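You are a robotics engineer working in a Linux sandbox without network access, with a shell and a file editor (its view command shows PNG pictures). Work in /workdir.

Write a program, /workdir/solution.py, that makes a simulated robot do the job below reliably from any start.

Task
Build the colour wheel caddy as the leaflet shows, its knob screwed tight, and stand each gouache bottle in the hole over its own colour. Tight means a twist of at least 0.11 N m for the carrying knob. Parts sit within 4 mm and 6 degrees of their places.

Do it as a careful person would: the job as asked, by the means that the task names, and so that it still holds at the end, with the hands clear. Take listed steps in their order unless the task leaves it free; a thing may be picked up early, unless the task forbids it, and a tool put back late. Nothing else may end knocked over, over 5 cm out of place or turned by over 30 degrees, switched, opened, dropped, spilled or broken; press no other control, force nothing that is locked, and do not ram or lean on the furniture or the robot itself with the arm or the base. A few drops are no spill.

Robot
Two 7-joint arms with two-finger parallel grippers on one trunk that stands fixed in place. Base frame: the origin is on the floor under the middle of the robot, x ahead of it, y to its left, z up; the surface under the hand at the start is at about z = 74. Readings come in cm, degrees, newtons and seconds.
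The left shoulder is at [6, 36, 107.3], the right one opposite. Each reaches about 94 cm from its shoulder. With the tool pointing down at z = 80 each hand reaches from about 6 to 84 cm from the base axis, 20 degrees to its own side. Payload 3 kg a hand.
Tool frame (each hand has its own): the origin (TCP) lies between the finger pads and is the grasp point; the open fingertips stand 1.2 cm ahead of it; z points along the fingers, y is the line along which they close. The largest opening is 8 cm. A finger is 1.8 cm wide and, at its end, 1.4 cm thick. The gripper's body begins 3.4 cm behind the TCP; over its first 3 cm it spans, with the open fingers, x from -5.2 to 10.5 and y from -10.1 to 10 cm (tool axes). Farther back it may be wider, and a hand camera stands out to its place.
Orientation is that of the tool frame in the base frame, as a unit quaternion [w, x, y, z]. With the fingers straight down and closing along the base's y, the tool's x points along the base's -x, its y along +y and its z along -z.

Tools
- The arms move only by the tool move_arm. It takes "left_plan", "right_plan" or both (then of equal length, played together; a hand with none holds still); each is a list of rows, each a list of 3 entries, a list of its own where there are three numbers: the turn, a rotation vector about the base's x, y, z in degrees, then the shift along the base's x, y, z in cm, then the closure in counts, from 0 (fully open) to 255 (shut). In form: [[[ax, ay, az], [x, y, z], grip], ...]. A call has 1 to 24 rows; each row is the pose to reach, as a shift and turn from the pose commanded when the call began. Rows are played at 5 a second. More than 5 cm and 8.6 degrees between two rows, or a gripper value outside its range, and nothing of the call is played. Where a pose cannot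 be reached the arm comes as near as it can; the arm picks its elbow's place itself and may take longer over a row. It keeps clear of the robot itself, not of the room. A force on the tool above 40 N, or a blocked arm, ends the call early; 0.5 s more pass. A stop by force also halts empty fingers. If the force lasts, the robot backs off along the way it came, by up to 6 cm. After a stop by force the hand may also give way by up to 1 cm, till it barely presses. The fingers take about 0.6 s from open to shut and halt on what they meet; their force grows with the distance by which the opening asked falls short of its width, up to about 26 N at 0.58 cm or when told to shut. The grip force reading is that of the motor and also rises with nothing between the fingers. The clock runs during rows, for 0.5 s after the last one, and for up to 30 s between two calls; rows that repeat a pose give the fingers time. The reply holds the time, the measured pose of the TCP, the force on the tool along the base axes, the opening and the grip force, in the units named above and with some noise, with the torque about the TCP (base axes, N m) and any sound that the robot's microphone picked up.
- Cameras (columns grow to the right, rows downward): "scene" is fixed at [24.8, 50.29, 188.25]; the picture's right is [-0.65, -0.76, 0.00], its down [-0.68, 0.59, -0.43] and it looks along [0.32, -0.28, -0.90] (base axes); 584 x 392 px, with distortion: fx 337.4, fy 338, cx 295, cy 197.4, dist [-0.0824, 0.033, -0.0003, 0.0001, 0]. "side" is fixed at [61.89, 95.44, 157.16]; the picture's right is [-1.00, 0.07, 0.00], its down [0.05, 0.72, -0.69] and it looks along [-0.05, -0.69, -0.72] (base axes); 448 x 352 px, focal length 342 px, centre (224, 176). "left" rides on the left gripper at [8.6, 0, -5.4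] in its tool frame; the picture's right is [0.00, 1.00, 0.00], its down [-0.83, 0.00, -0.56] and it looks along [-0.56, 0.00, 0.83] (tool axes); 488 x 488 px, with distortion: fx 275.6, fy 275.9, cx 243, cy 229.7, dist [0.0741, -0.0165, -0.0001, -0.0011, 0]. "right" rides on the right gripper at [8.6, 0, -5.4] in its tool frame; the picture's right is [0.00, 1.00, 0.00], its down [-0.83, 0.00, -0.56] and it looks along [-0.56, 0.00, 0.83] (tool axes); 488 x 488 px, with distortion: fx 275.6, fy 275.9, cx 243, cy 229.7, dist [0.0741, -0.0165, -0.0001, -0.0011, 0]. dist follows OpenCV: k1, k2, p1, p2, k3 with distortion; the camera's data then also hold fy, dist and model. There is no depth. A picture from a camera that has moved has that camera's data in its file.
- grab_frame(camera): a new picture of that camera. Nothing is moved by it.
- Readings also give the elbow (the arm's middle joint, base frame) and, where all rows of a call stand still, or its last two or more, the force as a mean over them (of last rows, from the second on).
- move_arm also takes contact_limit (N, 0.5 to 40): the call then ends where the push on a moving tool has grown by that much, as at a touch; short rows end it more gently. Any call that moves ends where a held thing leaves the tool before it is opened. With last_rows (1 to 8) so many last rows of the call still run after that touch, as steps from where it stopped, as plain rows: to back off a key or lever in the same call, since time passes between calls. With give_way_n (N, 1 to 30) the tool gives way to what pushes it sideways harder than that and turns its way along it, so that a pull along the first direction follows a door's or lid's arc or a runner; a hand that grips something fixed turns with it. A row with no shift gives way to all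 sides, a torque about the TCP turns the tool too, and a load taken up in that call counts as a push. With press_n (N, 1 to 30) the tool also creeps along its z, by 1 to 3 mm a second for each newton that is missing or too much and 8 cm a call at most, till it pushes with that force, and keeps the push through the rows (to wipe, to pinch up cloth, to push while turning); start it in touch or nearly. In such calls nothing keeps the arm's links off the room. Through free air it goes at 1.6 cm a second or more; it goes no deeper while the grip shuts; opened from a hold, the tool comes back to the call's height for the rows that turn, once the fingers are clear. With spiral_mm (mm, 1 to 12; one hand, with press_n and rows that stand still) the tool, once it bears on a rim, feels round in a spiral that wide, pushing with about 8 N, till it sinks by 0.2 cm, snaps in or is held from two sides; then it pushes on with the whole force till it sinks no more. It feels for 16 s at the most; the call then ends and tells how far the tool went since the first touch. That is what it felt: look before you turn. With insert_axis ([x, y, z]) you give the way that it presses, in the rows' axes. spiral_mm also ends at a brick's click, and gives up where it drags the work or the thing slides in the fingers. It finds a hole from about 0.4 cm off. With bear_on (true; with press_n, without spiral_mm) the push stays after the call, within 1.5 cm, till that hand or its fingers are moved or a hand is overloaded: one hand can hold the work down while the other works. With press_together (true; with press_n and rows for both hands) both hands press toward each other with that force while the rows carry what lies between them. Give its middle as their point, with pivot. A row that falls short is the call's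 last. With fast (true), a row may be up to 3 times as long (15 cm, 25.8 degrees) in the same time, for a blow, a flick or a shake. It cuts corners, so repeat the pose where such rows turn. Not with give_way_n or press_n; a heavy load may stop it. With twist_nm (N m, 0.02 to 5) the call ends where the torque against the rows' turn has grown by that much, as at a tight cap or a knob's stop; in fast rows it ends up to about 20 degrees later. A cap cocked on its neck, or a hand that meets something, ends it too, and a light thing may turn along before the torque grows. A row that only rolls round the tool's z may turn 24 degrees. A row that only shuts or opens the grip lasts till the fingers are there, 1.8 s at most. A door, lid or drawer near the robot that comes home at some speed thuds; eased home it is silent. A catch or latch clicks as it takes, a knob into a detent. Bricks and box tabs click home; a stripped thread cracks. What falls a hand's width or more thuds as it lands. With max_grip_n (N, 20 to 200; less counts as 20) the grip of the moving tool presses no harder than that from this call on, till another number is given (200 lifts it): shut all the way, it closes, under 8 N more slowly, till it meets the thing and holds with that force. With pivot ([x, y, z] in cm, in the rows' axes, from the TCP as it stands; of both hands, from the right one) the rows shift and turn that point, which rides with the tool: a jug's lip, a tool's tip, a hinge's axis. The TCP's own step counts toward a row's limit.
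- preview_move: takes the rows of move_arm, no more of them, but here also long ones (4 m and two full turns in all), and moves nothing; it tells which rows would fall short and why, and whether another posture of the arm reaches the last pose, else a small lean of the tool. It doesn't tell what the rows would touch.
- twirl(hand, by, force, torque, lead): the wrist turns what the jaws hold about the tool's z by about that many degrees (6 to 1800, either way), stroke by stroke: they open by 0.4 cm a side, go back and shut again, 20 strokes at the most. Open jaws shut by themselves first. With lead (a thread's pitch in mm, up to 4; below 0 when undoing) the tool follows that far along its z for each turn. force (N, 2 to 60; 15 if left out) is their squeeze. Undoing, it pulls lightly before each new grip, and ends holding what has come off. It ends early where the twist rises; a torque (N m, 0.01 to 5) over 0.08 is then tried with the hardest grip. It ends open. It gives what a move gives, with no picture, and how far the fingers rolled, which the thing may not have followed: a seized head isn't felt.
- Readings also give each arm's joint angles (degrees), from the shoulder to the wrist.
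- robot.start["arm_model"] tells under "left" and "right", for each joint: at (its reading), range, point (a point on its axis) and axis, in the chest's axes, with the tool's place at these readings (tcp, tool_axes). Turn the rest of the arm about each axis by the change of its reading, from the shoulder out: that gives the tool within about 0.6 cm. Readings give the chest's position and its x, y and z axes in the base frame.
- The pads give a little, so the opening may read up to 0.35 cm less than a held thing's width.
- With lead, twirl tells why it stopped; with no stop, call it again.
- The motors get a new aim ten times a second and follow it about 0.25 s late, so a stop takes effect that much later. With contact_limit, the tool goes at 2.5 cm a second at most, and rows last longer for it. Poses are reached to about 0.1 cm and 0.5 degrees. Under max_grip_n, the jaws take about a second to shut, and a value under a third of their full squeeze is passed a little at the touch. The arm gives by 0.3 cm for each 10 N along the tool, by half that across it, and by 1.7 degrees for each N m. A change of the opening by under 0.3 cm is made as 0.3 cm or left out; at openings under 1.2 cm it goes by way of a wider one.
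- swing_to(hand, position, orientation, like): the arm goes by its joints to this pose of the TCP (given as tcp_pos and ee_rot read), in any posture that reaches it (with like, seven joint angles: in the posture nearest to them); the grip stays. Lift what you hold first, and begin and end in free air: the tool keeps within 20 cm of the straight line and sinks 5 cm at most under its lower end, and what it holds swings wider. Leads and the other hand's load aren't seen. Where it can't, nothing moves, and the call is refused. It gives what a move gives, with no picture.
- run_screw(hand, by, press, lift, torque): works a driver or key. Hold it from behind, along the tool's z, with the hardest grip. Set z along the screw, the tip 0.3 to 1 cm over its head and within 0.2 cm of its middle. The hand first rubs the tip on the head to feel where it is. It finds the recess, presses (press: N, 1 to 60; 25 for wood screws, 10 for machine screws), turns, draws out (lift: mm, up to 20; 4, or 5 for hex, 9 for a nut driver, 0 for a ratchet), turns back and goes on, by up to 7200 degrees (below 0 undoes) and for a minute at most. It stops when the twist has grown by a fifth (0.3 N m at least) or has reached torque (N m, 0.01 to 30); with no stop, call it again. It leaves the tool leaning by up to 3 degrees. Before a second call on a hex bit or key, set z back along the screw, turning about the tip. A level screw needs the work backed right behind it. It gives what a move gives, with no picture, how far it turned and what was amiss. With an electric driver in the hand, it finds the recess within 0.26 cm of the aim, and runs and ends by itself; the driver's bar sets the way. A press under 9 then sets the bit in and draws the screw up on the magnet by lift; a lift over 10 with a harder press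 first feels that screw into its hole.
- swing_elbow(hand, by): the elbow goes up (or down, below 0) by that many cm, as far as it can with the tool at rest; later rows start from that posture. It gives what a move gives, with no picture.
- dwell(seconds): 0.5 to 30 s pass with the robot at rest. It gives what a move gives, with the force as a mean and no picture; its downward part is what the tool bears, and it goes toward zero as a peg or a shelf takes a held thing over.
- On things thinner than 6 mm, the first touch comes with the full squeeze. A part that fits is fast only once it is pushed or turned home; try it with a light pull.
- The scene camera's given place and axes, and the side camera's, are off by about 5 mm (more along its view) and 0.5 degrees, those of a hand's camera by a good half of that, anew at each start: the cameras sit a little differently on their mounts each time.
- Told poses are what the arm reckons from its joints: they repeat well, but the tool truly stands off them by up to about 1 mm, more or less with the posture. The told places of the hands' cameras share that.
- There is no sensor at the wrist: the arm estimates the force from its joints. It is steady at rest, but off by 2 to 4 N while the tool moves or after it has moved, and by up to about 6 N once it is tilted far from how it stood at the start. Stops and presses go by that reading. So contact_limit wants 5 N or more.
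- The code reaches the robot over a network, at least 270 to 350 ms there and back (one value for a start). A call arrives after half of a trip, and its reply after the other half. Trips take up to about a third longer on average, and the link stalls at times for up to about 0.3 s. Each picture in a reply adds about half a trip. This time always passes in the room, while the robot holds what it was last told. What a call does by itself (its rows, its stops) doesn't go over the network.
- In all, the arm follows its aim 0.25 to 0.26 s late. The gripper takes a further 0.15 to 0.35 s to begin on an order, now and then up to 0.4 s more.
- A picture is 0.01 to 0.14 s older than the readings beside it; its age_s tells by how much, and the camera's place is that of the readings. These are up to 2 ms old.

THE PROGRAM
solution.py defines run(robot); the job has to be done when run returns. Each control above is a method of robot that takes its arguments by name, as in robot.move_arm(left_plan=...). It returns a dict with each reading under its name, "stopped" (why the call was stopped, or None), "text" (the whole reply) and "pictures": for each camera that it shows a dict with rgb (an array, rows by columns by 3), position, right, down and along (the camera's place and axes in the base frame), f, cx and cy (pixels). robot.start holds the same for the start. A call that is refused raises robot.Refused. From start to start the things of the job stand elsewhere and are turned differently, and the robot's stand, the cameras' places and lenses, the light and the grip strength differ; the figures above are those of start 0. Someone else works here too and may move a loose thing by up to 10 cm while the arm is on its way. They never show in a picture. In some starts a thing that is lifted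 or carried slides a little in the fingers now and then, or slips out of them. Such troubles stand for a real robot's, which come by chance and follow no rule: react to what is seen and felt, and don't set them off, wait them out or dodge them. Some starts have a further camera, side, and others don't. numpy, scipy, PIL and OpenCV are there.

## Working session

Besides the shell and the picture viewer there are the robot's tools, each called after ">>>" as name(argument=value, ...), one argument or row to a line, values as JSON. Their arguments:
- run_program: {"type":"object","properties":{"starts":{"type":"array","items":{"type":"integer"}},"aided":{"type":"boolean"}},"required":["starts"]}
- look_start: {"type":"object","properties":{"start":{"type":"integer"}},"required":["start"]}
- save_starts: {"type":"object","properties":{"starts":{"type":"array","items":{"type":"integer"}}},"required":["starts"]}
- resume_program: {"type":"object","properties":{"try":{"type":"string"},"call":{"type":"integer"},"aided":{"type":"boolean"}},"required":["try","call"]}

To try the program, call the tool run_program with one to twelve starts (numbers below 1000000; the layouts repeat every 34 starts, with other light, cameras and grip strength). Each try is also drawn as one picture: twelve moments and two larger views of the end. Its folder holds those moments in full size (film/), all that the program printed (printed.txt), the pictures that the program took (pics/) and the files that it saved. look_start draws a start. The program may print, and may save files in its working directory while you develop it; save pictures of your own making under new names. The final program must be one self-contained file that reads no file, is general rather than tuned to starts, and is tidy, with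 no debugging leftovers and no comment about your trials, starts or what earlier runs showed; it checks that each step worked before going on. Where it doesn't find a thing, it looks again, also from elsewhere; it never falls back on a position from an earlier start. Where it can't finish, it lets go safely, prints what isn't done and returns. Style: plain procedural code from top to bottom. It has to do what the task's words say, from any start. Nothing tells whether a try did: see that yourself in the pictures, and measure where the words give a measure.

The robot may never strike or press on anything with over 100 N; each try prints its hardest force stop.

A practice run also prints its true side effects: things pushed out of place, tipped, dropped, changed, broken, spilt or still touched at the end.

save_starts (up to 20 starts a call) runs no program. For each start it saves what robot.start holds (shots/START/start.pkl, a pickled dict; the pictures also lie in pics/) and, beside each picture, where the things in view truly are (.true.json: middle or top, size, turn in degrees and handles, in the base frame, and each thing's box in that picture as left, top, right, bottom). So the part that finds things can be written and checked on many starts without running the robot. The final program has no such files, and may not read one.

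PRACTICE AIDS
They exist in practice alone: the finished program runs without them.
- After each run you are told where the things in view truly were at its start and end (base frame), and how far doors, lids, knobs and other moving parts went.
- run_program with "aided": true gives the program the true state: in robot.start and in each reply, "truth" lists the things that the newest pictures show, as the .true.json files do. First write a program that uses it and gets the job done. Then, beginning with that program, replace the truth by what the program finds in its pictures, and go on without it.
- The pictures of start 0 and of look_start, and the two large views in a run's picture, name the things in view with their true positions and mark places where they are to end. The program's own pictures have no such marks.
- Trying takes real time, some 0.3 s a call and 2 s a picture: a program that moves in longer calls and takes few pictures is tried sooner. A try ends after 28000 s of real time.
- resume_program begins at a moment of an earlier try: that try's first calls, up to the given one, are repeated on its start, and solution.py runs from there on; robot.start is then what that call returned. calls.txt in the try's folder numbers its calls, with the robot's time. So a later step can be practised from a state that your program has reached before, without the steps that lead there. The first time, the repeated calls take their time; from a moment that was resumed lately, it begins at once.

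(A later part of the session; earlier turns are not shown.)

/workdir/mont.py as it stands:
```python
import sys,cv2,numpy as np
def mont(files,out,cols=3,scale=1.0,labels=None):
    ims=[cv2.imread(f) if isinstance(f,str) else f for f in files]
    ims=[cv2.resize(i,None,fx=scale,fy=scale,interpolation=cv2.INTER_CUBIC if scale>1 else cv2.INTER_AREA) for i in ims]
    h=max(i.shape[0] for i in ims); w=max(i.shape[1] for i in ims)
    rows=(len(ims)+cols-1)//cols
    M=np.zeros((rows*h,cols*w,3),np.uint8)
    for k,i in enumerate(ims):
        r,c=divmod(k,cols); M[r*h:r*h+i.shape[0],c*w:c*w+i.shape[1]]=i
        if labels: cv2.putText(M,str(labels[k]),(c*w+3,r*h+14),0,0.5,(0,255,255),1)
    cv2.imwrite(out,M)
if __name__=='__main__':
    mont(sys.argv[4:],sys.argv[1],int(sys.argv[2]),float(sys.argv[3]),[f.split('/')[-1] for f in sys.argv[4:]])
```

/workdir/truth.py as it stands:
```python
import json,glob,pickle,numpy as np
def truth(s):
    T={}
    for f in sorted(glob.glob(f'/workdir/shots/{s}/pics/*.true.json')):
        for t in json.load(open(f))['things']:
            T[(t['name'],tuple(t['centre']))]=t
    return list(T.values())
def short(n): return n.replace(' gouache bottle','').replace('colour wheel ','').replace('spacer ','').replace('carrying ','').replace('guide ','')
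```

```bash
cd /workdir && cat src/c_find.py
```

```text
# ---------------------------------------------------------------- plan views

def plan_view(view, z, cells):
    """A picture as it falls on the level z within a window of the grid, and the trust in each cell."""
    points = GRID[cells][2::5, 2::5] + z * UP
    size = GRID[cells].shape[1::-1]
    uv = cv2.resize(project(view, points).astype(np.float32), size)
    steep = cv2.resize(np.maximum(unit(camera(view)[0] - points)[..., 2], 0).astype(np.float32), size)
    shown = cv2.erode(sample(open_part(view), uv), np.ones((3, 3))) > 0.99
    return sample(view["image"], uv), shown * steep ** 3


def window(centre, reach):
    lo = np.clip((centre[:2] - reach - GRID[0, 0, :2]) / CELL, 0, np.array(GRID.shape[:2]) - 10).astype(int) // 5 * 5
    hi = np.minimum(lo + int(2 * reach / CELL) // 5 * 5, np.array(GRID.shape[:2]) // 5 * 5)
    return slice(lo[0], hi[0]), slice(lo[1], hi[1])


def view_window(view):
    origin, axes = camera(view)
    return window(origin + 10 * unit(flat(axes[2])), 36)


def fuse(views, z, feature):
    """The mean over the views of a feature of their plan views at the level z."""
    total, trust = None, np.full(GRID.shape[:2], 0.05, np.float32)
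    for view in views:
        cells = view_window(view)
        image, weight = plan_view(view, z, cells)
        value = feature(image, view)
        if total is None:
            total = np.zeros(GRID.shape[:2] + value.shape[2:], value.dtype)
        total[cells] += (value.T * weight.T).T
        trust[cells] += weight
    return (total.T / trust.T).T


def edges(image, view=None):
    """Edge strength from 0 to 1, with twice the angle of the edge's normal as its phase."""
    image = cv2.GaussianBlur(image, (0, 0), 0.6)
    g = (cv2.Sobel(image, -1, 0, 1) + 1j * cv2.Sobel(image, -1, 1, 0)) / 8
    square = g[..., 0] ** 2 + g[..., 1] ** 2 + g[..., 2] ** 2
    return (square / (np.abs(square) + 50)).astype(np.complex64)


def blur(field, width):
    if np.iscomplexobj(field):
        return blur(field.real, width) + 1j * blur(field.imag, width)
    return cv2.GaussianBlur(field, (0, 0), width / CELL)


def hue_of(rgb, hand):
    """Hue, saturation and value, with the camera's colour cast taken out."""
    balanced = (rgb / state["white"][hand]).astype(np.float32)
    return np.moveaxis(cv2.cvtColor(balanced.reshape(len(rgb), -1, 3), cv2.COLOR_RGB2HSV).reshape(rgb.shape), -1, 0)


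def ramp(x, lo, hi):
    return np.clip((x - lo) / (hi - lo), 0, 1)


def likeness(rgb, hand, paint):
    """From 0 to 1, how much pixels look like a paint, the white of a label or the knob's navy."""
    hue, saturation, value = hue_of(rgb, hand)
    if paint == "white":
        return ramp(saturation, 0.4, 0.25)
    if paint == "wood":
        return ramp(np.abs(wrap(hue - 34)), 24, 16) * ramp(saturation, 0.18, 0.28) * ramp(saturation, 0.9, 0.8)
    if paint == "navy":
        return ramp(value, 0.55, 0.4) * ramp(np.abs(wrap(hue - 245)), 75, 45) * ramp(saturation, 0.66, 0.56)
    off = np.abs(wrap(hue - HUE[paint]))
    if HUE[paint] < 60:
        return ramp(off, 18, 10) * ramp(saturation + 0.1 * (paint == "red"), 0.58, 0.72)
    return ramp(off, 28, 16) * ramp(saturation, 0.3, 0.45)


def respond(field, points, weights):
    """At each cell, the weighted sum of a field over offsets; complex fields match by phase."""
    cells = np.round(points[:, :2] / CELL).astype(int)
    half = np.abs(cells).max()
    kernel = np.zeros((2 * half + 1, 2 * half + 1), np.complex64)
    np.add.at(kernel, tuple((cells + half).T), weights)
    parts = [(field.real, kernel.real)] + [(field.imag, kernel.imag)] * np.iscomplexobj(field)
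    return sum(cv2.filter2D(np.float32(f), -1, np.float32(k), borderType=cv2.BORDER_CONSTANT) for f, k in parts)


def edge_response(field, points, tangents):
    return respond(field, points, -np.exp(2j * np.radians(heading(tangents))) / len(points))


def paint_field(views, z, paint):
    return fuse(views, z, lambda image, view: np.float32(likeness(image, view["hand"], paint)))


def ring_response(views, floor, height, radii):
    """How well rings of these radii show at a height over the floor."""
    points, tangents = (np.concatenate(p) for p in zip(*(circle([0, 0, 0], r * state["scale"], 32) for r in radii)))
    return sum((floor == z) * edge_response(fuse(views, z + height * state["scale"], edges), points, tangents)
               for z in np.unique(floor[np.isfinite(floor)]))


def patch(x0, x1, y0, y1):
    return np.array([(x, y, 0) for x in np.arange(x0, x1, CELL) for y in np.arange(y0, y1, CELL)])


def peaks(response, yaws, count, apart, floor=0.0):
    """The best places of a response over some yaws, as (value, place on the floor, yaw)."""
    best, best_yaw = np.full(GRID.shape[:2], -9.0), np.zeros(GRID.shape[:2])
    for yaw in yaws:
        value = response(turn([0, 0, yaw]))
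        best_yaw[value > best] = yaw
        best = np.maximum(best, value)
    floor = np.broadcast_to(floor, best.shape)
    best, found = np.where(np.isfinite(floor), best, -9.0), []
    while len(found) < count and best.max() > -9:
        i, j = np.unravel_index(best.argmax(), best.shape)
        found.append((best[i, j], GRID[i, j] + floor[i, j] * UP, best_yaw[i, j]))
        cv2.circle(best, (int(j), int(i)), int(apart / CELL), -9.0, -1)
    return found


def nearest_views(views, point, count):
    views = [v for v in views if sees(v, point + polar(2, np.arange(4) * 90.0)).sum() > 1]
    return sorted(views, key=lambda v: norm(camera(v)[0] - point))[:count]


def best_fit(seeds, views, *how, **more):
    return max((fit(seed, views, *how, **more) for seed in seeds), key=lambda t: t["score"])


def seen_colours(views, points, solids=()):
    """For each view its hand and the colours of those points that it shows."""
    return [(v["hand"], sample(v["image"], project(v, points))[sees(v, points, solids)]) for v in views]


def mean_likeness(colours, paint):
    values = [likeness(rgb, hand, paint) for hand, rgb in colours if len(rgb)]
    return np.concatenate(values).mean() if values else 0.0


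# ---------------------------------------------------------------- finding the base and the furniture

def find_base(views):
    def wheel_phase(image, view):
        hue, saturation, _ = hue_of(image, view["hand"])
        sector = np.interp(hue, [*HUE.values(), HUE["red"] + 360], np.arange(9), left=0)
        return (ramp(saturation, 0.25, 0.5) * np.exp(2j * np.pi * sector / 8)).astype(np.complex64)

    z = state["desk"] + BOARD_THICK + BASE_THICK
    field, ring = fuse(views, z, wheel_phase), patch(-10, 10, -10, 10)
    ring = ring[(norm(ring) > 4.5) & (norm(ring) < 10)]
    phase = np.exp(1j * np.radians(heading(ring))) / len(ring)
    _, place, yaw = peaks(lambda R: respond(field, ring @ R.T, phase), np.arange(0, 360, 9), 1, 1)[0]
    views = nearest_views(views, place + z * UP, 6)
    if not views:
        return None
    seeds = [make("base", place + z * UP, turn([0, 0, yaw + more])) for more in (-12, 0, 12)]
    base = best_fit(seeds, views, 2, [0, 0, 10], (14, 10, 6, 4, 3))
    spots = [seen_colours(views, point_on(base, polar(9.4, 45 * k + np.array([-10.0, 0, 10])))) for k in range(8)]
    match = [np.mean([mean_likeness(spots[(k + n) % 8], paint) for k, paint in enumerate(HUE)]) for n in range(8)]
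    return dict(base, R=turn([0, 0, 45 * np.argmax(match)]) @ base["R"]) if max(match) > 0.5 else None


def calibrate(hand, views, base, first):
    """Find the mount of a hand's camera and its colour cast from pictures of the base."""
    base = fit(base, views, 2, [0, 0, 5], (10, 6, 4, 2, 1.5, 1.5), scale=0.05 * first, mount=[0.5] * 3 + [0.6] * 3)
    state["calibrated"][hand] = True
    disc = seen_colours(views, point_on(base, polar(2, np.arange(16) * 22.5)))
    state["white"][hand] = np.percentile(np.concatenate([rgb for _, rgb in disc]), 65, axis=0)
    return base


def find_board(views, field):
    """The board shows by four edges that end at its corners, and by the row of holders on it."""
    points, tangents = outline("board", 100 * UP)
    beyond, along = np.r_[points - 8 * tangents, points + 8 * tangents], np.r_[tangents, tangents]
    outside, scale = (np.abs(beyond[:, :2]) > np.add(BOARD_HALF, 1)).any(1), state["scale"]
    holders = HOLDERS_AT + patch(-HOLDERS_HALF[0], HOLDERS_HALF[0], -HOLDERS_HALF[1], HOLDERS_HALF[1])

    def response(R):
        return (edge_response(field, scale * points @ R.T, tangents @ R.T)
                - 0.6 * edge_response(field, scale * beyond[outside] @ R.T, along[outside] @ R.T)
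                + 0.6 * respond(np.abs(field), scale * holders @ R.T, 1 / len(holders)))

    floor = np.where(norm(flat(GRID - state["base"]["c"])) < 30, state["desk"] + BOARD_THICK, np.inf)
    _, place, yaw = peaks(response, np.arange(-16, 16.1, 0.8), 1, 1, floor)[0]
    return fit(make("board", place, turn([0, 0, yaw])), views, [1, 1, 0], [0, 0, 1], (6, 4, 3))


def find_furniture(views):
    """The board, the leaflet behind it, and the ends of the desk as seen from the board."""
    field = fuse(views, state["desk"] + BOARD_THICK / 2, edges)
    wide = blur(field, 0.3)
    board = state["board"] = find_board(views, wide)
    R, behind = board["R"], (GRID - board["c"]) @ board["R"][:, 0] > state["scale"] * BOARD_HALF[0] + 0.8
    foot, ends = line([0, -LEAFLET_HALF, 0], [0, LEAFLET_HALF, 0], 100), patch(-0.2, 0.3, -27, 27)
    ends, face = ends[np.abs(ends[:, 1]) > LEAFLET_HALF + 0.5], patch(0, 6, -LEAFLET_HALF, LEAFLET_HALF)
    response = (edge_response(wide, foot[0] @ R.T, foot[1] @ R.T) - 0.5 * respond(np.abs(wide), ends @ R.T, 1 / len(ends))
                + respond(np.abs(wide), face @ R.T, 1 / len(face)) - respond(np.abs(wide), -face @ R.T, 0.3 / len(face)))
    _, place, _ = peaks(lambda R: response, [0], 1, 1, np.where(behind, state["desk"], np.inf))[0]
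    leaflet = make("leaflet", place, R @ turn([0, LEAFLET_LEAN, 0]))
    state["leaflet"] = fit(leaflet, views, [1, 2, 0], [0, 3, 1], (12, 8, 4, 2))
    across = np.float32((-field * np.exp(-2j * np.radians(heading(R[:, 0])))).real)
    offsets, ends = np.arange(BOARD_HALF[1] + 8, 75, 0.25), []
    for side in (-1, 1):
        lines = board["c"] + np.arange(-35, 15)[:, None, None] * R[:, 0] + side * offsets[:, None] * R[:, 1]
        strength = np.percentile(on_grid(cv2.dilate(across, np.ones((3, 3))), lines), 45, axis=0)
        ends.append(side * offsets[np.argmax(np.r_[strength[:-1], 1] > 0.4)])
    state["desk ends"] = ends


def on_grid(field, points):
    return sample(field, (points[..., :2] - GRID[0, 0, :2])[..., ::-1] / CELL)


def ground(points):
    """The height of the desk or the board under some points."""
    local = np.abs((points - state["board"]["c"]) @ state["board"]["R"])
    return state["desk"] + BOARD_THICK * (local[..., :2] < state["scale"] * np.array(BOARD_HALF)).all(-1)


def leaflet_distance(points):
    leaflet = state["leaflet"]
    half = np.array([10, LEAFLET_HALF, LEAFLET_TALL / 2 + 3])
    return box_distance(points, leaflet["c"] + leaflet["R"] @ [10, 0, LEAFLET_TALL / 2 - 3], leaflet["R"], half)


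def desk_floor():
    """The height of the desk or the board in each cell; a floor is infinite where nothing can lie."""
    across = (GRID - state["board"]["c"]) @ state["board"]["R"][:, 1]
    inside = (across > state["desk ends"][0] + 1) & (across < state["desk ends"][1] - 1)
    return np.where(inside & (leaflet_distance(GRID + (state["desk"] + 1) * UP) > 0.6), ground(GRID), np.inf)


def free_floor(floor, things, gap):
    """What the known things leave free of a floor."""
    points, free = GRID[::2, ::2], np.ones(GRID[::2, ::2].shape[:2], np.uint8)
    for foot, axis, height, radius, _ in solids_of(things):
        level = (foot + axis * height / 2)[2]
        if level > floor.min():
            free &= cylinder_distance(points + level * UP, foot, axis, height, radius) > gap
    return np.where(cv2.resize(free, GRID.shape[1::-1], interpolation=cv2.INTER_NEAREST), floor, np.inf)


def find_cloth(views, things):
    """A rough height map of the crumpled grey shirt with its green print."""
    def crumpled(image, view):
        e, grey = edges(image), ramp(hue_of(image, view["hand"])[1], 0.24, 0.14)
        return np.float32((blur(np.abs(e), 1) - np.abs(blur(e, 1))) * np.maximum(grey, likeness(image, view["hand"], "green")))

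    field = blur(fuse(views, state["desk"] + 2.5, crumpled), 0.4) * np.isfinite(free_floor(desk_floor(), things, 0.3))
    disc = cv2.getStructuringElement(cv2.MORPH_ELLIPSE, (13, 13))
    mask = cv2.morphologyEx(np.uint8(field > max(0.42 * blur(field, 3).max(), 0.04)), cv2.MORPH_OPEN, disc)
    count, labels, stats, _ = cv2.connectedComponentsWithStats(mask)
    heap = np.zeros_like(mask)
    if count > 1 and stats[1:, cv2.CC_STAT_AREA].max() * CELL ** 2 > 40:
        cells = np.argwhere(labels == 1 + stats[1:, cv2.CC_STAT_AREA].argmax())[:, ::-1]
        cv2.fillConvexPoly(heap, cv2.convexHull(np.int32(cells)), 1)
    state["cloth"] = np.float32(state["desk"] + np.minimum(1.2 * CELL * cv2.distanceTransform(heap, cv2.DIST_L2, 5), 10))


# ---------------------------------------------------------------- finding the loose things

def refine(seed, views, things, slack=0.6):
    """Fit a loose thing from a seed; one that stands upright keeps standing."""
    views = nearest_views(views, middle(seed), 6)
    if not views:
        return dict(seed, score=0.0, seen=0)
    twist = [1, 1, 5] if seed["kind"] == "plate" else 0 if abs(seed["R"][2, 2]) > 0.999 else 8
    reach = slack * views[0]["f"][0] / norm(camera(views[0])[0] - middle(seed))
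    reaches = [r for r in (reach, 0.7 * reach, 0.45 * reach, 0.25 * reach) if r > 2.5] + [2.5, 2, 2]
    return fit(seed, views, slack, twist, reaches, solids_of(things))


def polish(thing, views, things):
    """Refit a thing from seeds around it for as long as that betters the fit."""
    while thing["score"] < 0.68:
        along, centre = thing["R"][:, 2], middle(thing)
        if 30 < tilt(thing) < 150:
            nudges = [(0.9 * unit(flat(along)), 0), (0.5 * unit(np.cross(UP, along)), 0), (0, 13)]
        else:
            nudges = [(0.4 * thing["R"][:, 0], 0), (0.4 * thing["R"][:, 1], 0), (0.6 * along, 0)]
        seeds = [dict(thing, c=centre + k * shift + turn(k * yaw * UP) @ (thing["c"] - centre), R=turn(k * yaw * UP) @ thing["R"])
                 for shift, yaw in nudges for k in (-1, 1)]
        best = max((refine(seed, views, things, 0.45) for seed in seeds), key=lambda t: t["score"])
        if best["score"] < thing["score"] + 0.04:
            break
        thing = best
    return thing


def side_colours(thing, views, things, lo, hi):
    """The colours on the near side of a round thing between two heights along its axis."""
    found = []
    for view in nearest_views(views, middle(thing), 6):
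        eye = (camera(view)[0] - thing["c"]) @ thing["R"]
        radius = max(r for a, b, r in STACK[thing["kind"]] if a <= lo < b)
        local = (polar(radius, heading(eye) + np.array([-40.0, -20, 20, 40])) + np.linspace(lo, hi, 4)[:, None, None] * UP).reshape(-1, 3)
        found += seen_colours([view], point_on(thing, local[faces(thing["kind"], local, eye)]), solids_of(things))
    return found


def find_plate(views, things, floor):
    field = fuse(views, floor.min() + BOARD_THICK + PLATE_THICK, edges)
    points, tangents = outline("plate", 100 * UP)
    spots = peaks(lambda R: edge_response(field, state["scale"] * points @ R.T, tangents @ R.T),
                  np.arange(0, 90, 3), 3, 5, free_floor(floor, things, 5))
    seeds = [make("plate", place + PLATE_THICK * UP, turn([0, 0, yaw + more])) for _, place, yaw in spots for more in (0, 45)]
    plates = sorted((refine(seed, views, things) for seed in seeds), key=lambda t: -t["score"])
    return [plate for plate in plates[:1] if plate["score"] > 0.55]


def find_standing_bottles(views, things, floor):
    response, found = ring_response(views, floor, length("bottle"), (1.27, 0.89)), []
    for value, place, _ in peaks(lambda R: response, [0], 14, 2.5, free_floor(floor, things, 1)):
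        bottle = refine(make("bottle", place), views, things + found, 0.4)
        cap = mean_likeness(side_colours(bottle, views, things + found, 8.3, 9.5), "white")
        if value > 0.25 and bottle["score"] > 0.5 and cap > 0.5 and abs(bottle["c"][2] - place[2]) < 0.9:
            found.append(bottle)
    return found


def find_lying_bottle(views, things, floor, paint):
    field, scale = paint_field(views, floor.min() + 2.6, paint), state["scale"]
    zones = [(patch(-4.9, -3.9, -1.2, 1.3), 1), (patch(-0.6, 2.2, -1.2, 1.3), 0.7), (patch(-3.5, -1.2, -1, 1.1), -0.7),
             (patch(-6.6, -5.8, -1.2, 1.3), -0.5), (patch(-5, 2, 2.2, 2.8), -0.4), (patch(-5, 2, -2.7, -2.1), -0.4)]
    points = scale * np.concatenate([p for p, _ in zones])
    weights = np.concatenate([np.full(len(p), w / len(p)) for p, w in zones])
    best = dict(merit=0)
    for value, place, yaw in peaks(lambda R: respond(field, points @ R.T, weights), np.arange(0, 360, 12), 4, 3, free_floor(floor, things, 0.5)):
        if value < 0.25:
            break
        seeds = [lying("bottle", place + (1.58 * scale + 5 * np.sin(np.radians(rise))) * UP, yaw + more, rise)
                 for more, rise in ((0, 0), (-15, 5), (15, 5), (0, 14))]
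        for bottle in (refine(seed, views, things, 0.9) for seed in seeds):
            foot = mean_likeness(side_colours(bottle, views, things, 0.3, 0.9), paint)
            label = mean_likeness(side_colours(bottle, views, things, 1.4, 3.6), "white")
            body = mean_likeness(side_colours(bottle, views, things, 4.6, 6.8), paint)
            merit = bottle["score"] * foot * min(label / 0.6, 1) * (1 + body)
            if merit > best["merit"]:
                best = dict(bottle, merit=merit)
    return [polish(best, views, things)] if best["merit"] > 0.25 else []


def find_knob(views, things, floor):
    scale, seeds, free = state["scale"], [], free_floor(floor, things, 0.5)
    for height in (2.2, 5.5):
        blurred = blur(paint_field(views, floor.min() + height, "navy"), 1.2)
        for value, foot, _ in peaks(lambda R: blurred, [0], 2, 5, free):
            if value > 0.25 and height < 3:
                seeds += [lying("knob", foot + 1.5 * scale * UP - polar(0.9, yaw), yaw, 10) for yaw in np.arange(0, 360, 30.0)]
            elif value > 0.25:
                seeds += [make("knob", foot), make("knob", foot + length("knob") * scale * UP, turn([180, 0, 0]))]
    best = dict(merit=0)
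    for knob in (refine(seed, views, things, 0.9) for seed in seeds):
        merit = knob["score"] * mean_likeness(side_colours(knob, views, things, 0.4, 2) + side_colours(knob, views, things, 4.3, 5.8), "navy")
        if merit > best["merit"]:
            best = dict(knob, merit=merit)
    return [best] if best["merit"] > 0.3 else []


def find_pillars(views, things, floor):
    """Whatever looks like a pillar, standing or lying, the likeliest first."""
    scale, level, free = state["scale"], floor.min(), free_floor(floor, things, 0.7)
    sides, trust = np.zeros((2,) + GRID.shape[:2], np.float32), np.full(GRID.shape[:2], 0.1)
    for view in views:
        cells = view_window(view)
        points = GRID[cells] + (level + 3) * UP
        across = np.cross(UP, unit(flat(points - camera(view)[0])))
        slices = [plan_view(view, level + z, cells) for z in (1.9, 2.7, 3.5, 4.3)]
        weight = np.min([w for _, w in slices], axis=0)
        strength = np.zeros(GRID.shape[:2], np.float32)
        strength[cells] = (np.mean([edges(image) for image, _ in slices], axis=0) * np.exp(-2j * np.radians(heading(across)))).real
        for k, side in enumerate((-1, 1)):
            sides[k][cells] += weight * on_grid(strength, points + side * 0.75 * scale * across)
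        trust[cells] += weight
    wood = [blur(paint_field(views, level + z, "wood"), 0.4) for z in (4.9, 1.2)]
    cues = [sides.mean(0) / trust, ring_response(views, floor, 4.8, [0.75]), ring_response(views, floor, 5.6, [0.33])]
    standing = np.cbrt(np.prod(np.maximum(cues, 0), axis=0)) * wood[0]
    seeds = [make("pillar", place) for _, place, _ in peaks(lambda R: standing, [0], 18, 0.8, free)]
    board = state["board"]
    holders = box_distance((GRID + board["c"][2] * UP - board["c"]) @ board["R"], scale * HOLDERS_AT, np.eye(3), scale * HOLDERS_HALF)
    bare = np.where(holders > 0, free_floor(floor, things, 0.3), np.inf)
    field = sum(fuse(views, z + 0.75 * scale, edges) * (bare == z) for z in np.unique(floor[np.isfinite(floor)]))
    flanks = [line([-1.9, y, 0], [1.9, y, 0], 16) for y in (-0.78, 0.78)]
    beyond, onward = (np.concatenate(p) for p in zip(*(line([3.6 * k, y, 0], [5.6 * k, y, 0], 8) for k in (-1, 1) for y in (-0.7, 0.7))))

    def lies(R):
        both = np.minimum(*(edge_response(field, scale * points @ R.T, tangents @ R.T) for points, tangents in flanks))
        return (both - np.maximum(edge_response(field, beyond @ R.T, onward @ R.T), 0)) * wood[1]

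    spots = peaks(lies, np.arange(0, 180, 10), 14, 0.9, np.where(holders > 0.3, free, np.inf))
    seeds += [lying("pillar", place + 0.75 * scale * UP, yaw) for _, place, yaw in spots]
    fits, found = sorted((refine(seed, views, things, 0.4) for seed in seeds), key=lambda t: -t["score"]), []
    for pillar in sorted((polish(t, views, things) if t["score"] > 0.2 else t for t in fits), key=lambda t: -t["score"]):
        if pillar["seen"] > 60 and all(norm(middle(pillar) - middle(other)) > 2.5 for other in found):
            found.append(pillar)
    return found


def bottle_hue(bottle, views, things):
    """The hue of a bottle's paint, from its painted bands and, where it stands, the dot on its cap."""
    colours = side_colours(bottle, views, things, 0.3, 0.9) + side_colours(bottle, views, things, 4.6, 6.8)
    if tilt(bottle) < 30:
        colours += seen_colours(nearest_views(views, middle(bottle), 6), point_on(bottle, circle([0, 0, 10], 0.4, 12)[0]), solids_of(things))
    hue, saturation, _ = np.concatenate([hue_of(rgb, hand) for hand, rgb in colours if len(rgb)] + [np.zeros((3, 1))], axis=1)
    weight = ramp(saturation, 0.35, 0.55) + 1e-6
    centre = max(np.arange(0, 360, 4), key=lambda h: weight[np.abs(wrap(hue - h)) < 12].sum())
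    off = wrap(hue - centre)
    return centre + np.average(off, weights=weight * (np.abs(off) < 16) + 1e-9)
```

```bash
cd /workdir && cat off.py; cat pm.py; ls runs/033_start96/pics | sed -n '150,260p' | tr '\n' ' '
```

```text
import glob,pickle,sys,time
import numpy as np, cv2
from mont import mont
from truth import short
np.set_printoptions(precision=2,suppress=True,linewidth=170)
for f in sorted(glob.glob('/workdir/src/*.py')): exec(compile(open(f).read(),f,'exec'))
exec(open('/workdir/dbg.py').read())
def note(*a,**k):
    if LOUD[0]: print(*a)
LOUD=[0]
def dump(*a): pass
def fresh():
    state.clear(); state.update(scale=0.97,eye={h:np.zeros(6) for h in HANDS},calibrated={h:False for h in HANDS})
def old(s):
    D=pickle.load(open(f'/workdir/runs/008_start{s}/views.pkl','rb')); fresh()
    return {k:make_view(v,v['hand'],v['width']) for k,v in D['V'].items()},D['truth']
def bgr(v): return np.clip(v['image'],0,255).astype(np.uint8)[:,:,::-1].copy()
def overlay(things,v,z=2,solids=(),crop=None):
    im=cv2.resize(bgr(v),None,fx=z,fy=z,interpolation=cv2.INTER_CUBIC); U=[]
    for t in things:
        p,_=visible_outline(t,v,solids)
        for u in project(v,point_on(t,p)): cv2.circle(im,tuple(np.round(u*z+(z-1)/2).astype(int)),1,(255,0,255),-1)
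    if crop:
        u=(project(v,middle(things[0]))*z).astype(int); im=cv2.copyMakeBorder(im,crop,crop,crop,crop,0); u=np.clip(u,0,488*z); im=im[u[1]:u[1]+2*crop,u[0]:u[0]+2*crop]
    return im
def tget(T,n): return [t for t in T if n in t['name']]
def oldcal(s):
    V,T=old(s); c=pickle.load(open('/workdir/cal.pkl','rb'))[s]
    state.update(eye=c['eye'],scale=c['scale'],calibrated={h:True for h in HANDS}); return V,T,c['base']
def rect(v,t,w=3,lo=-1,hi=11,res=50):
    a=t['R'][:,2]; n=unit(np.cross(a,camera(v)[0]-middle(t))); s=state['scale']
    Z,X=np.meshgrid(np.arange(hi*res,lo*res,-1)/res,np.arange(-w*res,w*res)/res,indexing='ij')
    im=np.clip(sample(v['image'],project(v,t['c']+s*(Z[...,None]*a+X[...,None]*n)),cv2.INTER_CUBIC),0,255).astype(np.uint8)[:,:,::-1].copy()
    for z in range(lo,hi+1):
        y=int((hi-z)*res); cv2.line(im,(0,y),(25,y),(0,255,255),1); cv2.line(im,(2*w*res-25,y),(2*w*res,y),(0,255,255),1); cv2.putText(im,str(z),(27,y+4),0,.4,(0,255,255))
    for x in np.arange(-w,w,.5): cv2.line(im,(int((x+w)*res),0),(int((x+w)*res),12),(0,255,255),1)
    return im
def axes_for(a): return turn_onto(UP,unit(a)) if angle_between(a,UP)<179 else turn([180,0,0])
def start_state():
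    state.update(desk=74.0,white={h:np.array([215.,195,170]) for h in HANDS})
def boot(V):
    start_state(); vs=[v for k,v in V.items() if k!='up']
    b=find_base(vs)
    for h in HANDS: b=calibrate(h,[v for v in vs if v['hand']==h],b,h=='left')
    state['desk']=b['c'][2]-2.2*state['scale']-.6
    vs=[v for k,v in V.items() if k[0] in 'LR']
    find_furniture(vs); return vs,b
def err(t,T):
    c=[x for x in T if t['kind'] in x['name']]; m=middle(t)+(.5*UP if t['kind']=='plate' else 0)
    x=min(c,key=lambda x:norm(m-x['centre'])); e=m-x['centre']
    return '%s e%s tilt %.0f/%d sc %.2f'%(short(x['name']),e,tilt(t),x['tilt'],t['score']) if norm(e)<2 else 'FALSE %s tilt %.0f sc %.2f'%(m,tilt(t),t['score'])
def allthings(s):
    V,T=old(s); vs,b=boot(V); th=[b]; th+=find_plate(vs,th); th+=find_standing_bottles(vs,th)
    for t in tget(T,'bottle'):
        if t['tilt']>5: th+=find_lying_bottle(vs,th,t['name'].split()[0])
    th+=find_knob(vs,th); th+=find_pillars(vs,th)[:4]
    return V,T,vs,th

def big(v):
    if isinstance(v,dict) and 'image' in v: return dict(v,image=np.float32(v['image']))
    return type(v)(big(x) for x in v) if isinstance(v,(list,tuple)) else v
def load(p):
    d,st,T=pickle.load(open('/workdir/runs/'+p,'rb')); state.clear(); state.update(st,cloth=np.zeros(GRID.shape[:2],np.float32)); DBG['truth']=T; return big(d)
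def save(ims,c=4):
    while len(ims)%c: ims=ims+[0*ims[0]]
    cv2.imwrite('/workdir/v/m.png',np.vstack([np.hstack(ims[i:i+c]) for i in range(0,len(ims),c)]))
def ck(p):
    st,n=pickle.load(open('/workdir/runs/'+p,'rb')); state.clear(); state.update(st,cloth=np.float32(st['cloth']))
import json,os,re
def views_of(run,a,b):
    looks=[]; w={'left':8,'right':8}
    for l in open(f'/workdir/runs/{run}/log.txt'):
        for m in re.finditer(r' ([lr]) \[[^]]*\] F \[[^]]*\] w ([0-9.]+)',l): w[{'l':'left','r':'right'}[m.group(1)]]=float(m.group(2))
        if ' look ' in l: looks.append((int(l[:5]),l.split()[-1],w[l.split()[-1]]))
    pics=sorted(glob.glob(f'/workdir/runs/{run}/pics/*.png'),key=lambda f:int(os.path.basename(f).split('_')[0]))[-len(looks):]
    return [make_view(dict(json.load(open(p[:-3]+'json')),rgb=cv2.imread(p)[:,:,::-1]),h,w) for (n,h,w),p in zip(looks,pics) if a<=n<=b]
def plan_img(V,z):
    return np.clip(fuse(V,z,lambda i,v:i),0,255).astype(np.uint8)[:,:,::-1].copy()
import sys,cv2,numpy as np,glob,os
# pm.py run x0 y0 x1 y1 zoom calls...
run=sys.argv[1]; x0,y0,x1,y1=map(int,sys.argv[2:6]); z=float(sys.argv[6]); ims=[]
looks=[int(l[:5]) for l in open(f'/workdir/runs/{run}/log.txt') if ' look ' in l]
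pics=sorted(glob.glob(f'/workdir/runs/{run}/pics/*.png'),key=lambda f:int(os.path.basename(f).split('_')[0]))[-len(looks):]
for n in sys.argv[7:]:
    k=int(np.argmin(np.abs(np.array(looks)-int(n))))
    im=cv2.resize(cv2.imread(pics[k])[y0:y1,x0:x1],None,fx=z,fy=z,interpolation=cv2.INTER_CUBIC); cv2.putText(im,str(looks[k]),(3,14),0,.5,(255,255,255)); ims.append(im)
c=min(len(ims),max(1,1300//ims[0].shape[1]))
while len(ims)%c: ims.append(0*ims[0])
cv2.imwrite('/workdir/v/m.png',np.vstack([np.hstack(ims[i:i+c]) for i in range(0,len(ims),c)]))
227_left.png 229_left.json 229_left.png 233_left.json 233_left.png 235_left.json 235_left.png 238_left.json 238_left.png 240_left.json 240_left.png 246_left.json 246_left.png 248_left.json 248_left.png 250_left.json 250_left.png 253_left.json 253_left.png 255_left.json 255_left.png 257_left.json 257_left.png 259_left.json 259_left.png 262_left.json 262_left.png 264_left.json 264_left.png 266_left.json 266_left.png 269_left.json 269_left.png 271_left.json 271_left.png 273_left.json 273_left.png 275_left.json 275_left.png 279_left.json 279_left.png 283_left.json 283_left.png 286_left.json 286_left.png 294_left.json 294_left.png 297_left.json 297_left.png 301_right.json 301_right.png 303_right.json 303_right.png 305_right.json 305_right.png 307_right.json 307_right.png 310_right.json 310_right.png 315_right.json 315_right.png 318_right.json 318_right.png 326_right.json 326_right.png 328_right.json 328_right.png 331_right.json 331_right.png 334_right.json 334_right.png 336_right.json 336_right.png 341_left.json 341_left.png 343_left.json 343_left.png 345_left.json 345_left.png 347_left.json 347_left.png 350_left.json 350_left.png 356_left.json 356_left.png 358_left.json 358_left.png 360_left.json 360_left.png 362_left.json 362_left.png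 364_left.json 364_left.png 366_left.json 366_left.png 369_left.json 369_left.png 371_left.json 371_left.png 373_left.json 373_left.png 375_left.json 375_left.png 377_left.json 377_left.png 379_left.json 379_left.png 382_right.json 382_right.png 384_right.json 384_right.png 
```

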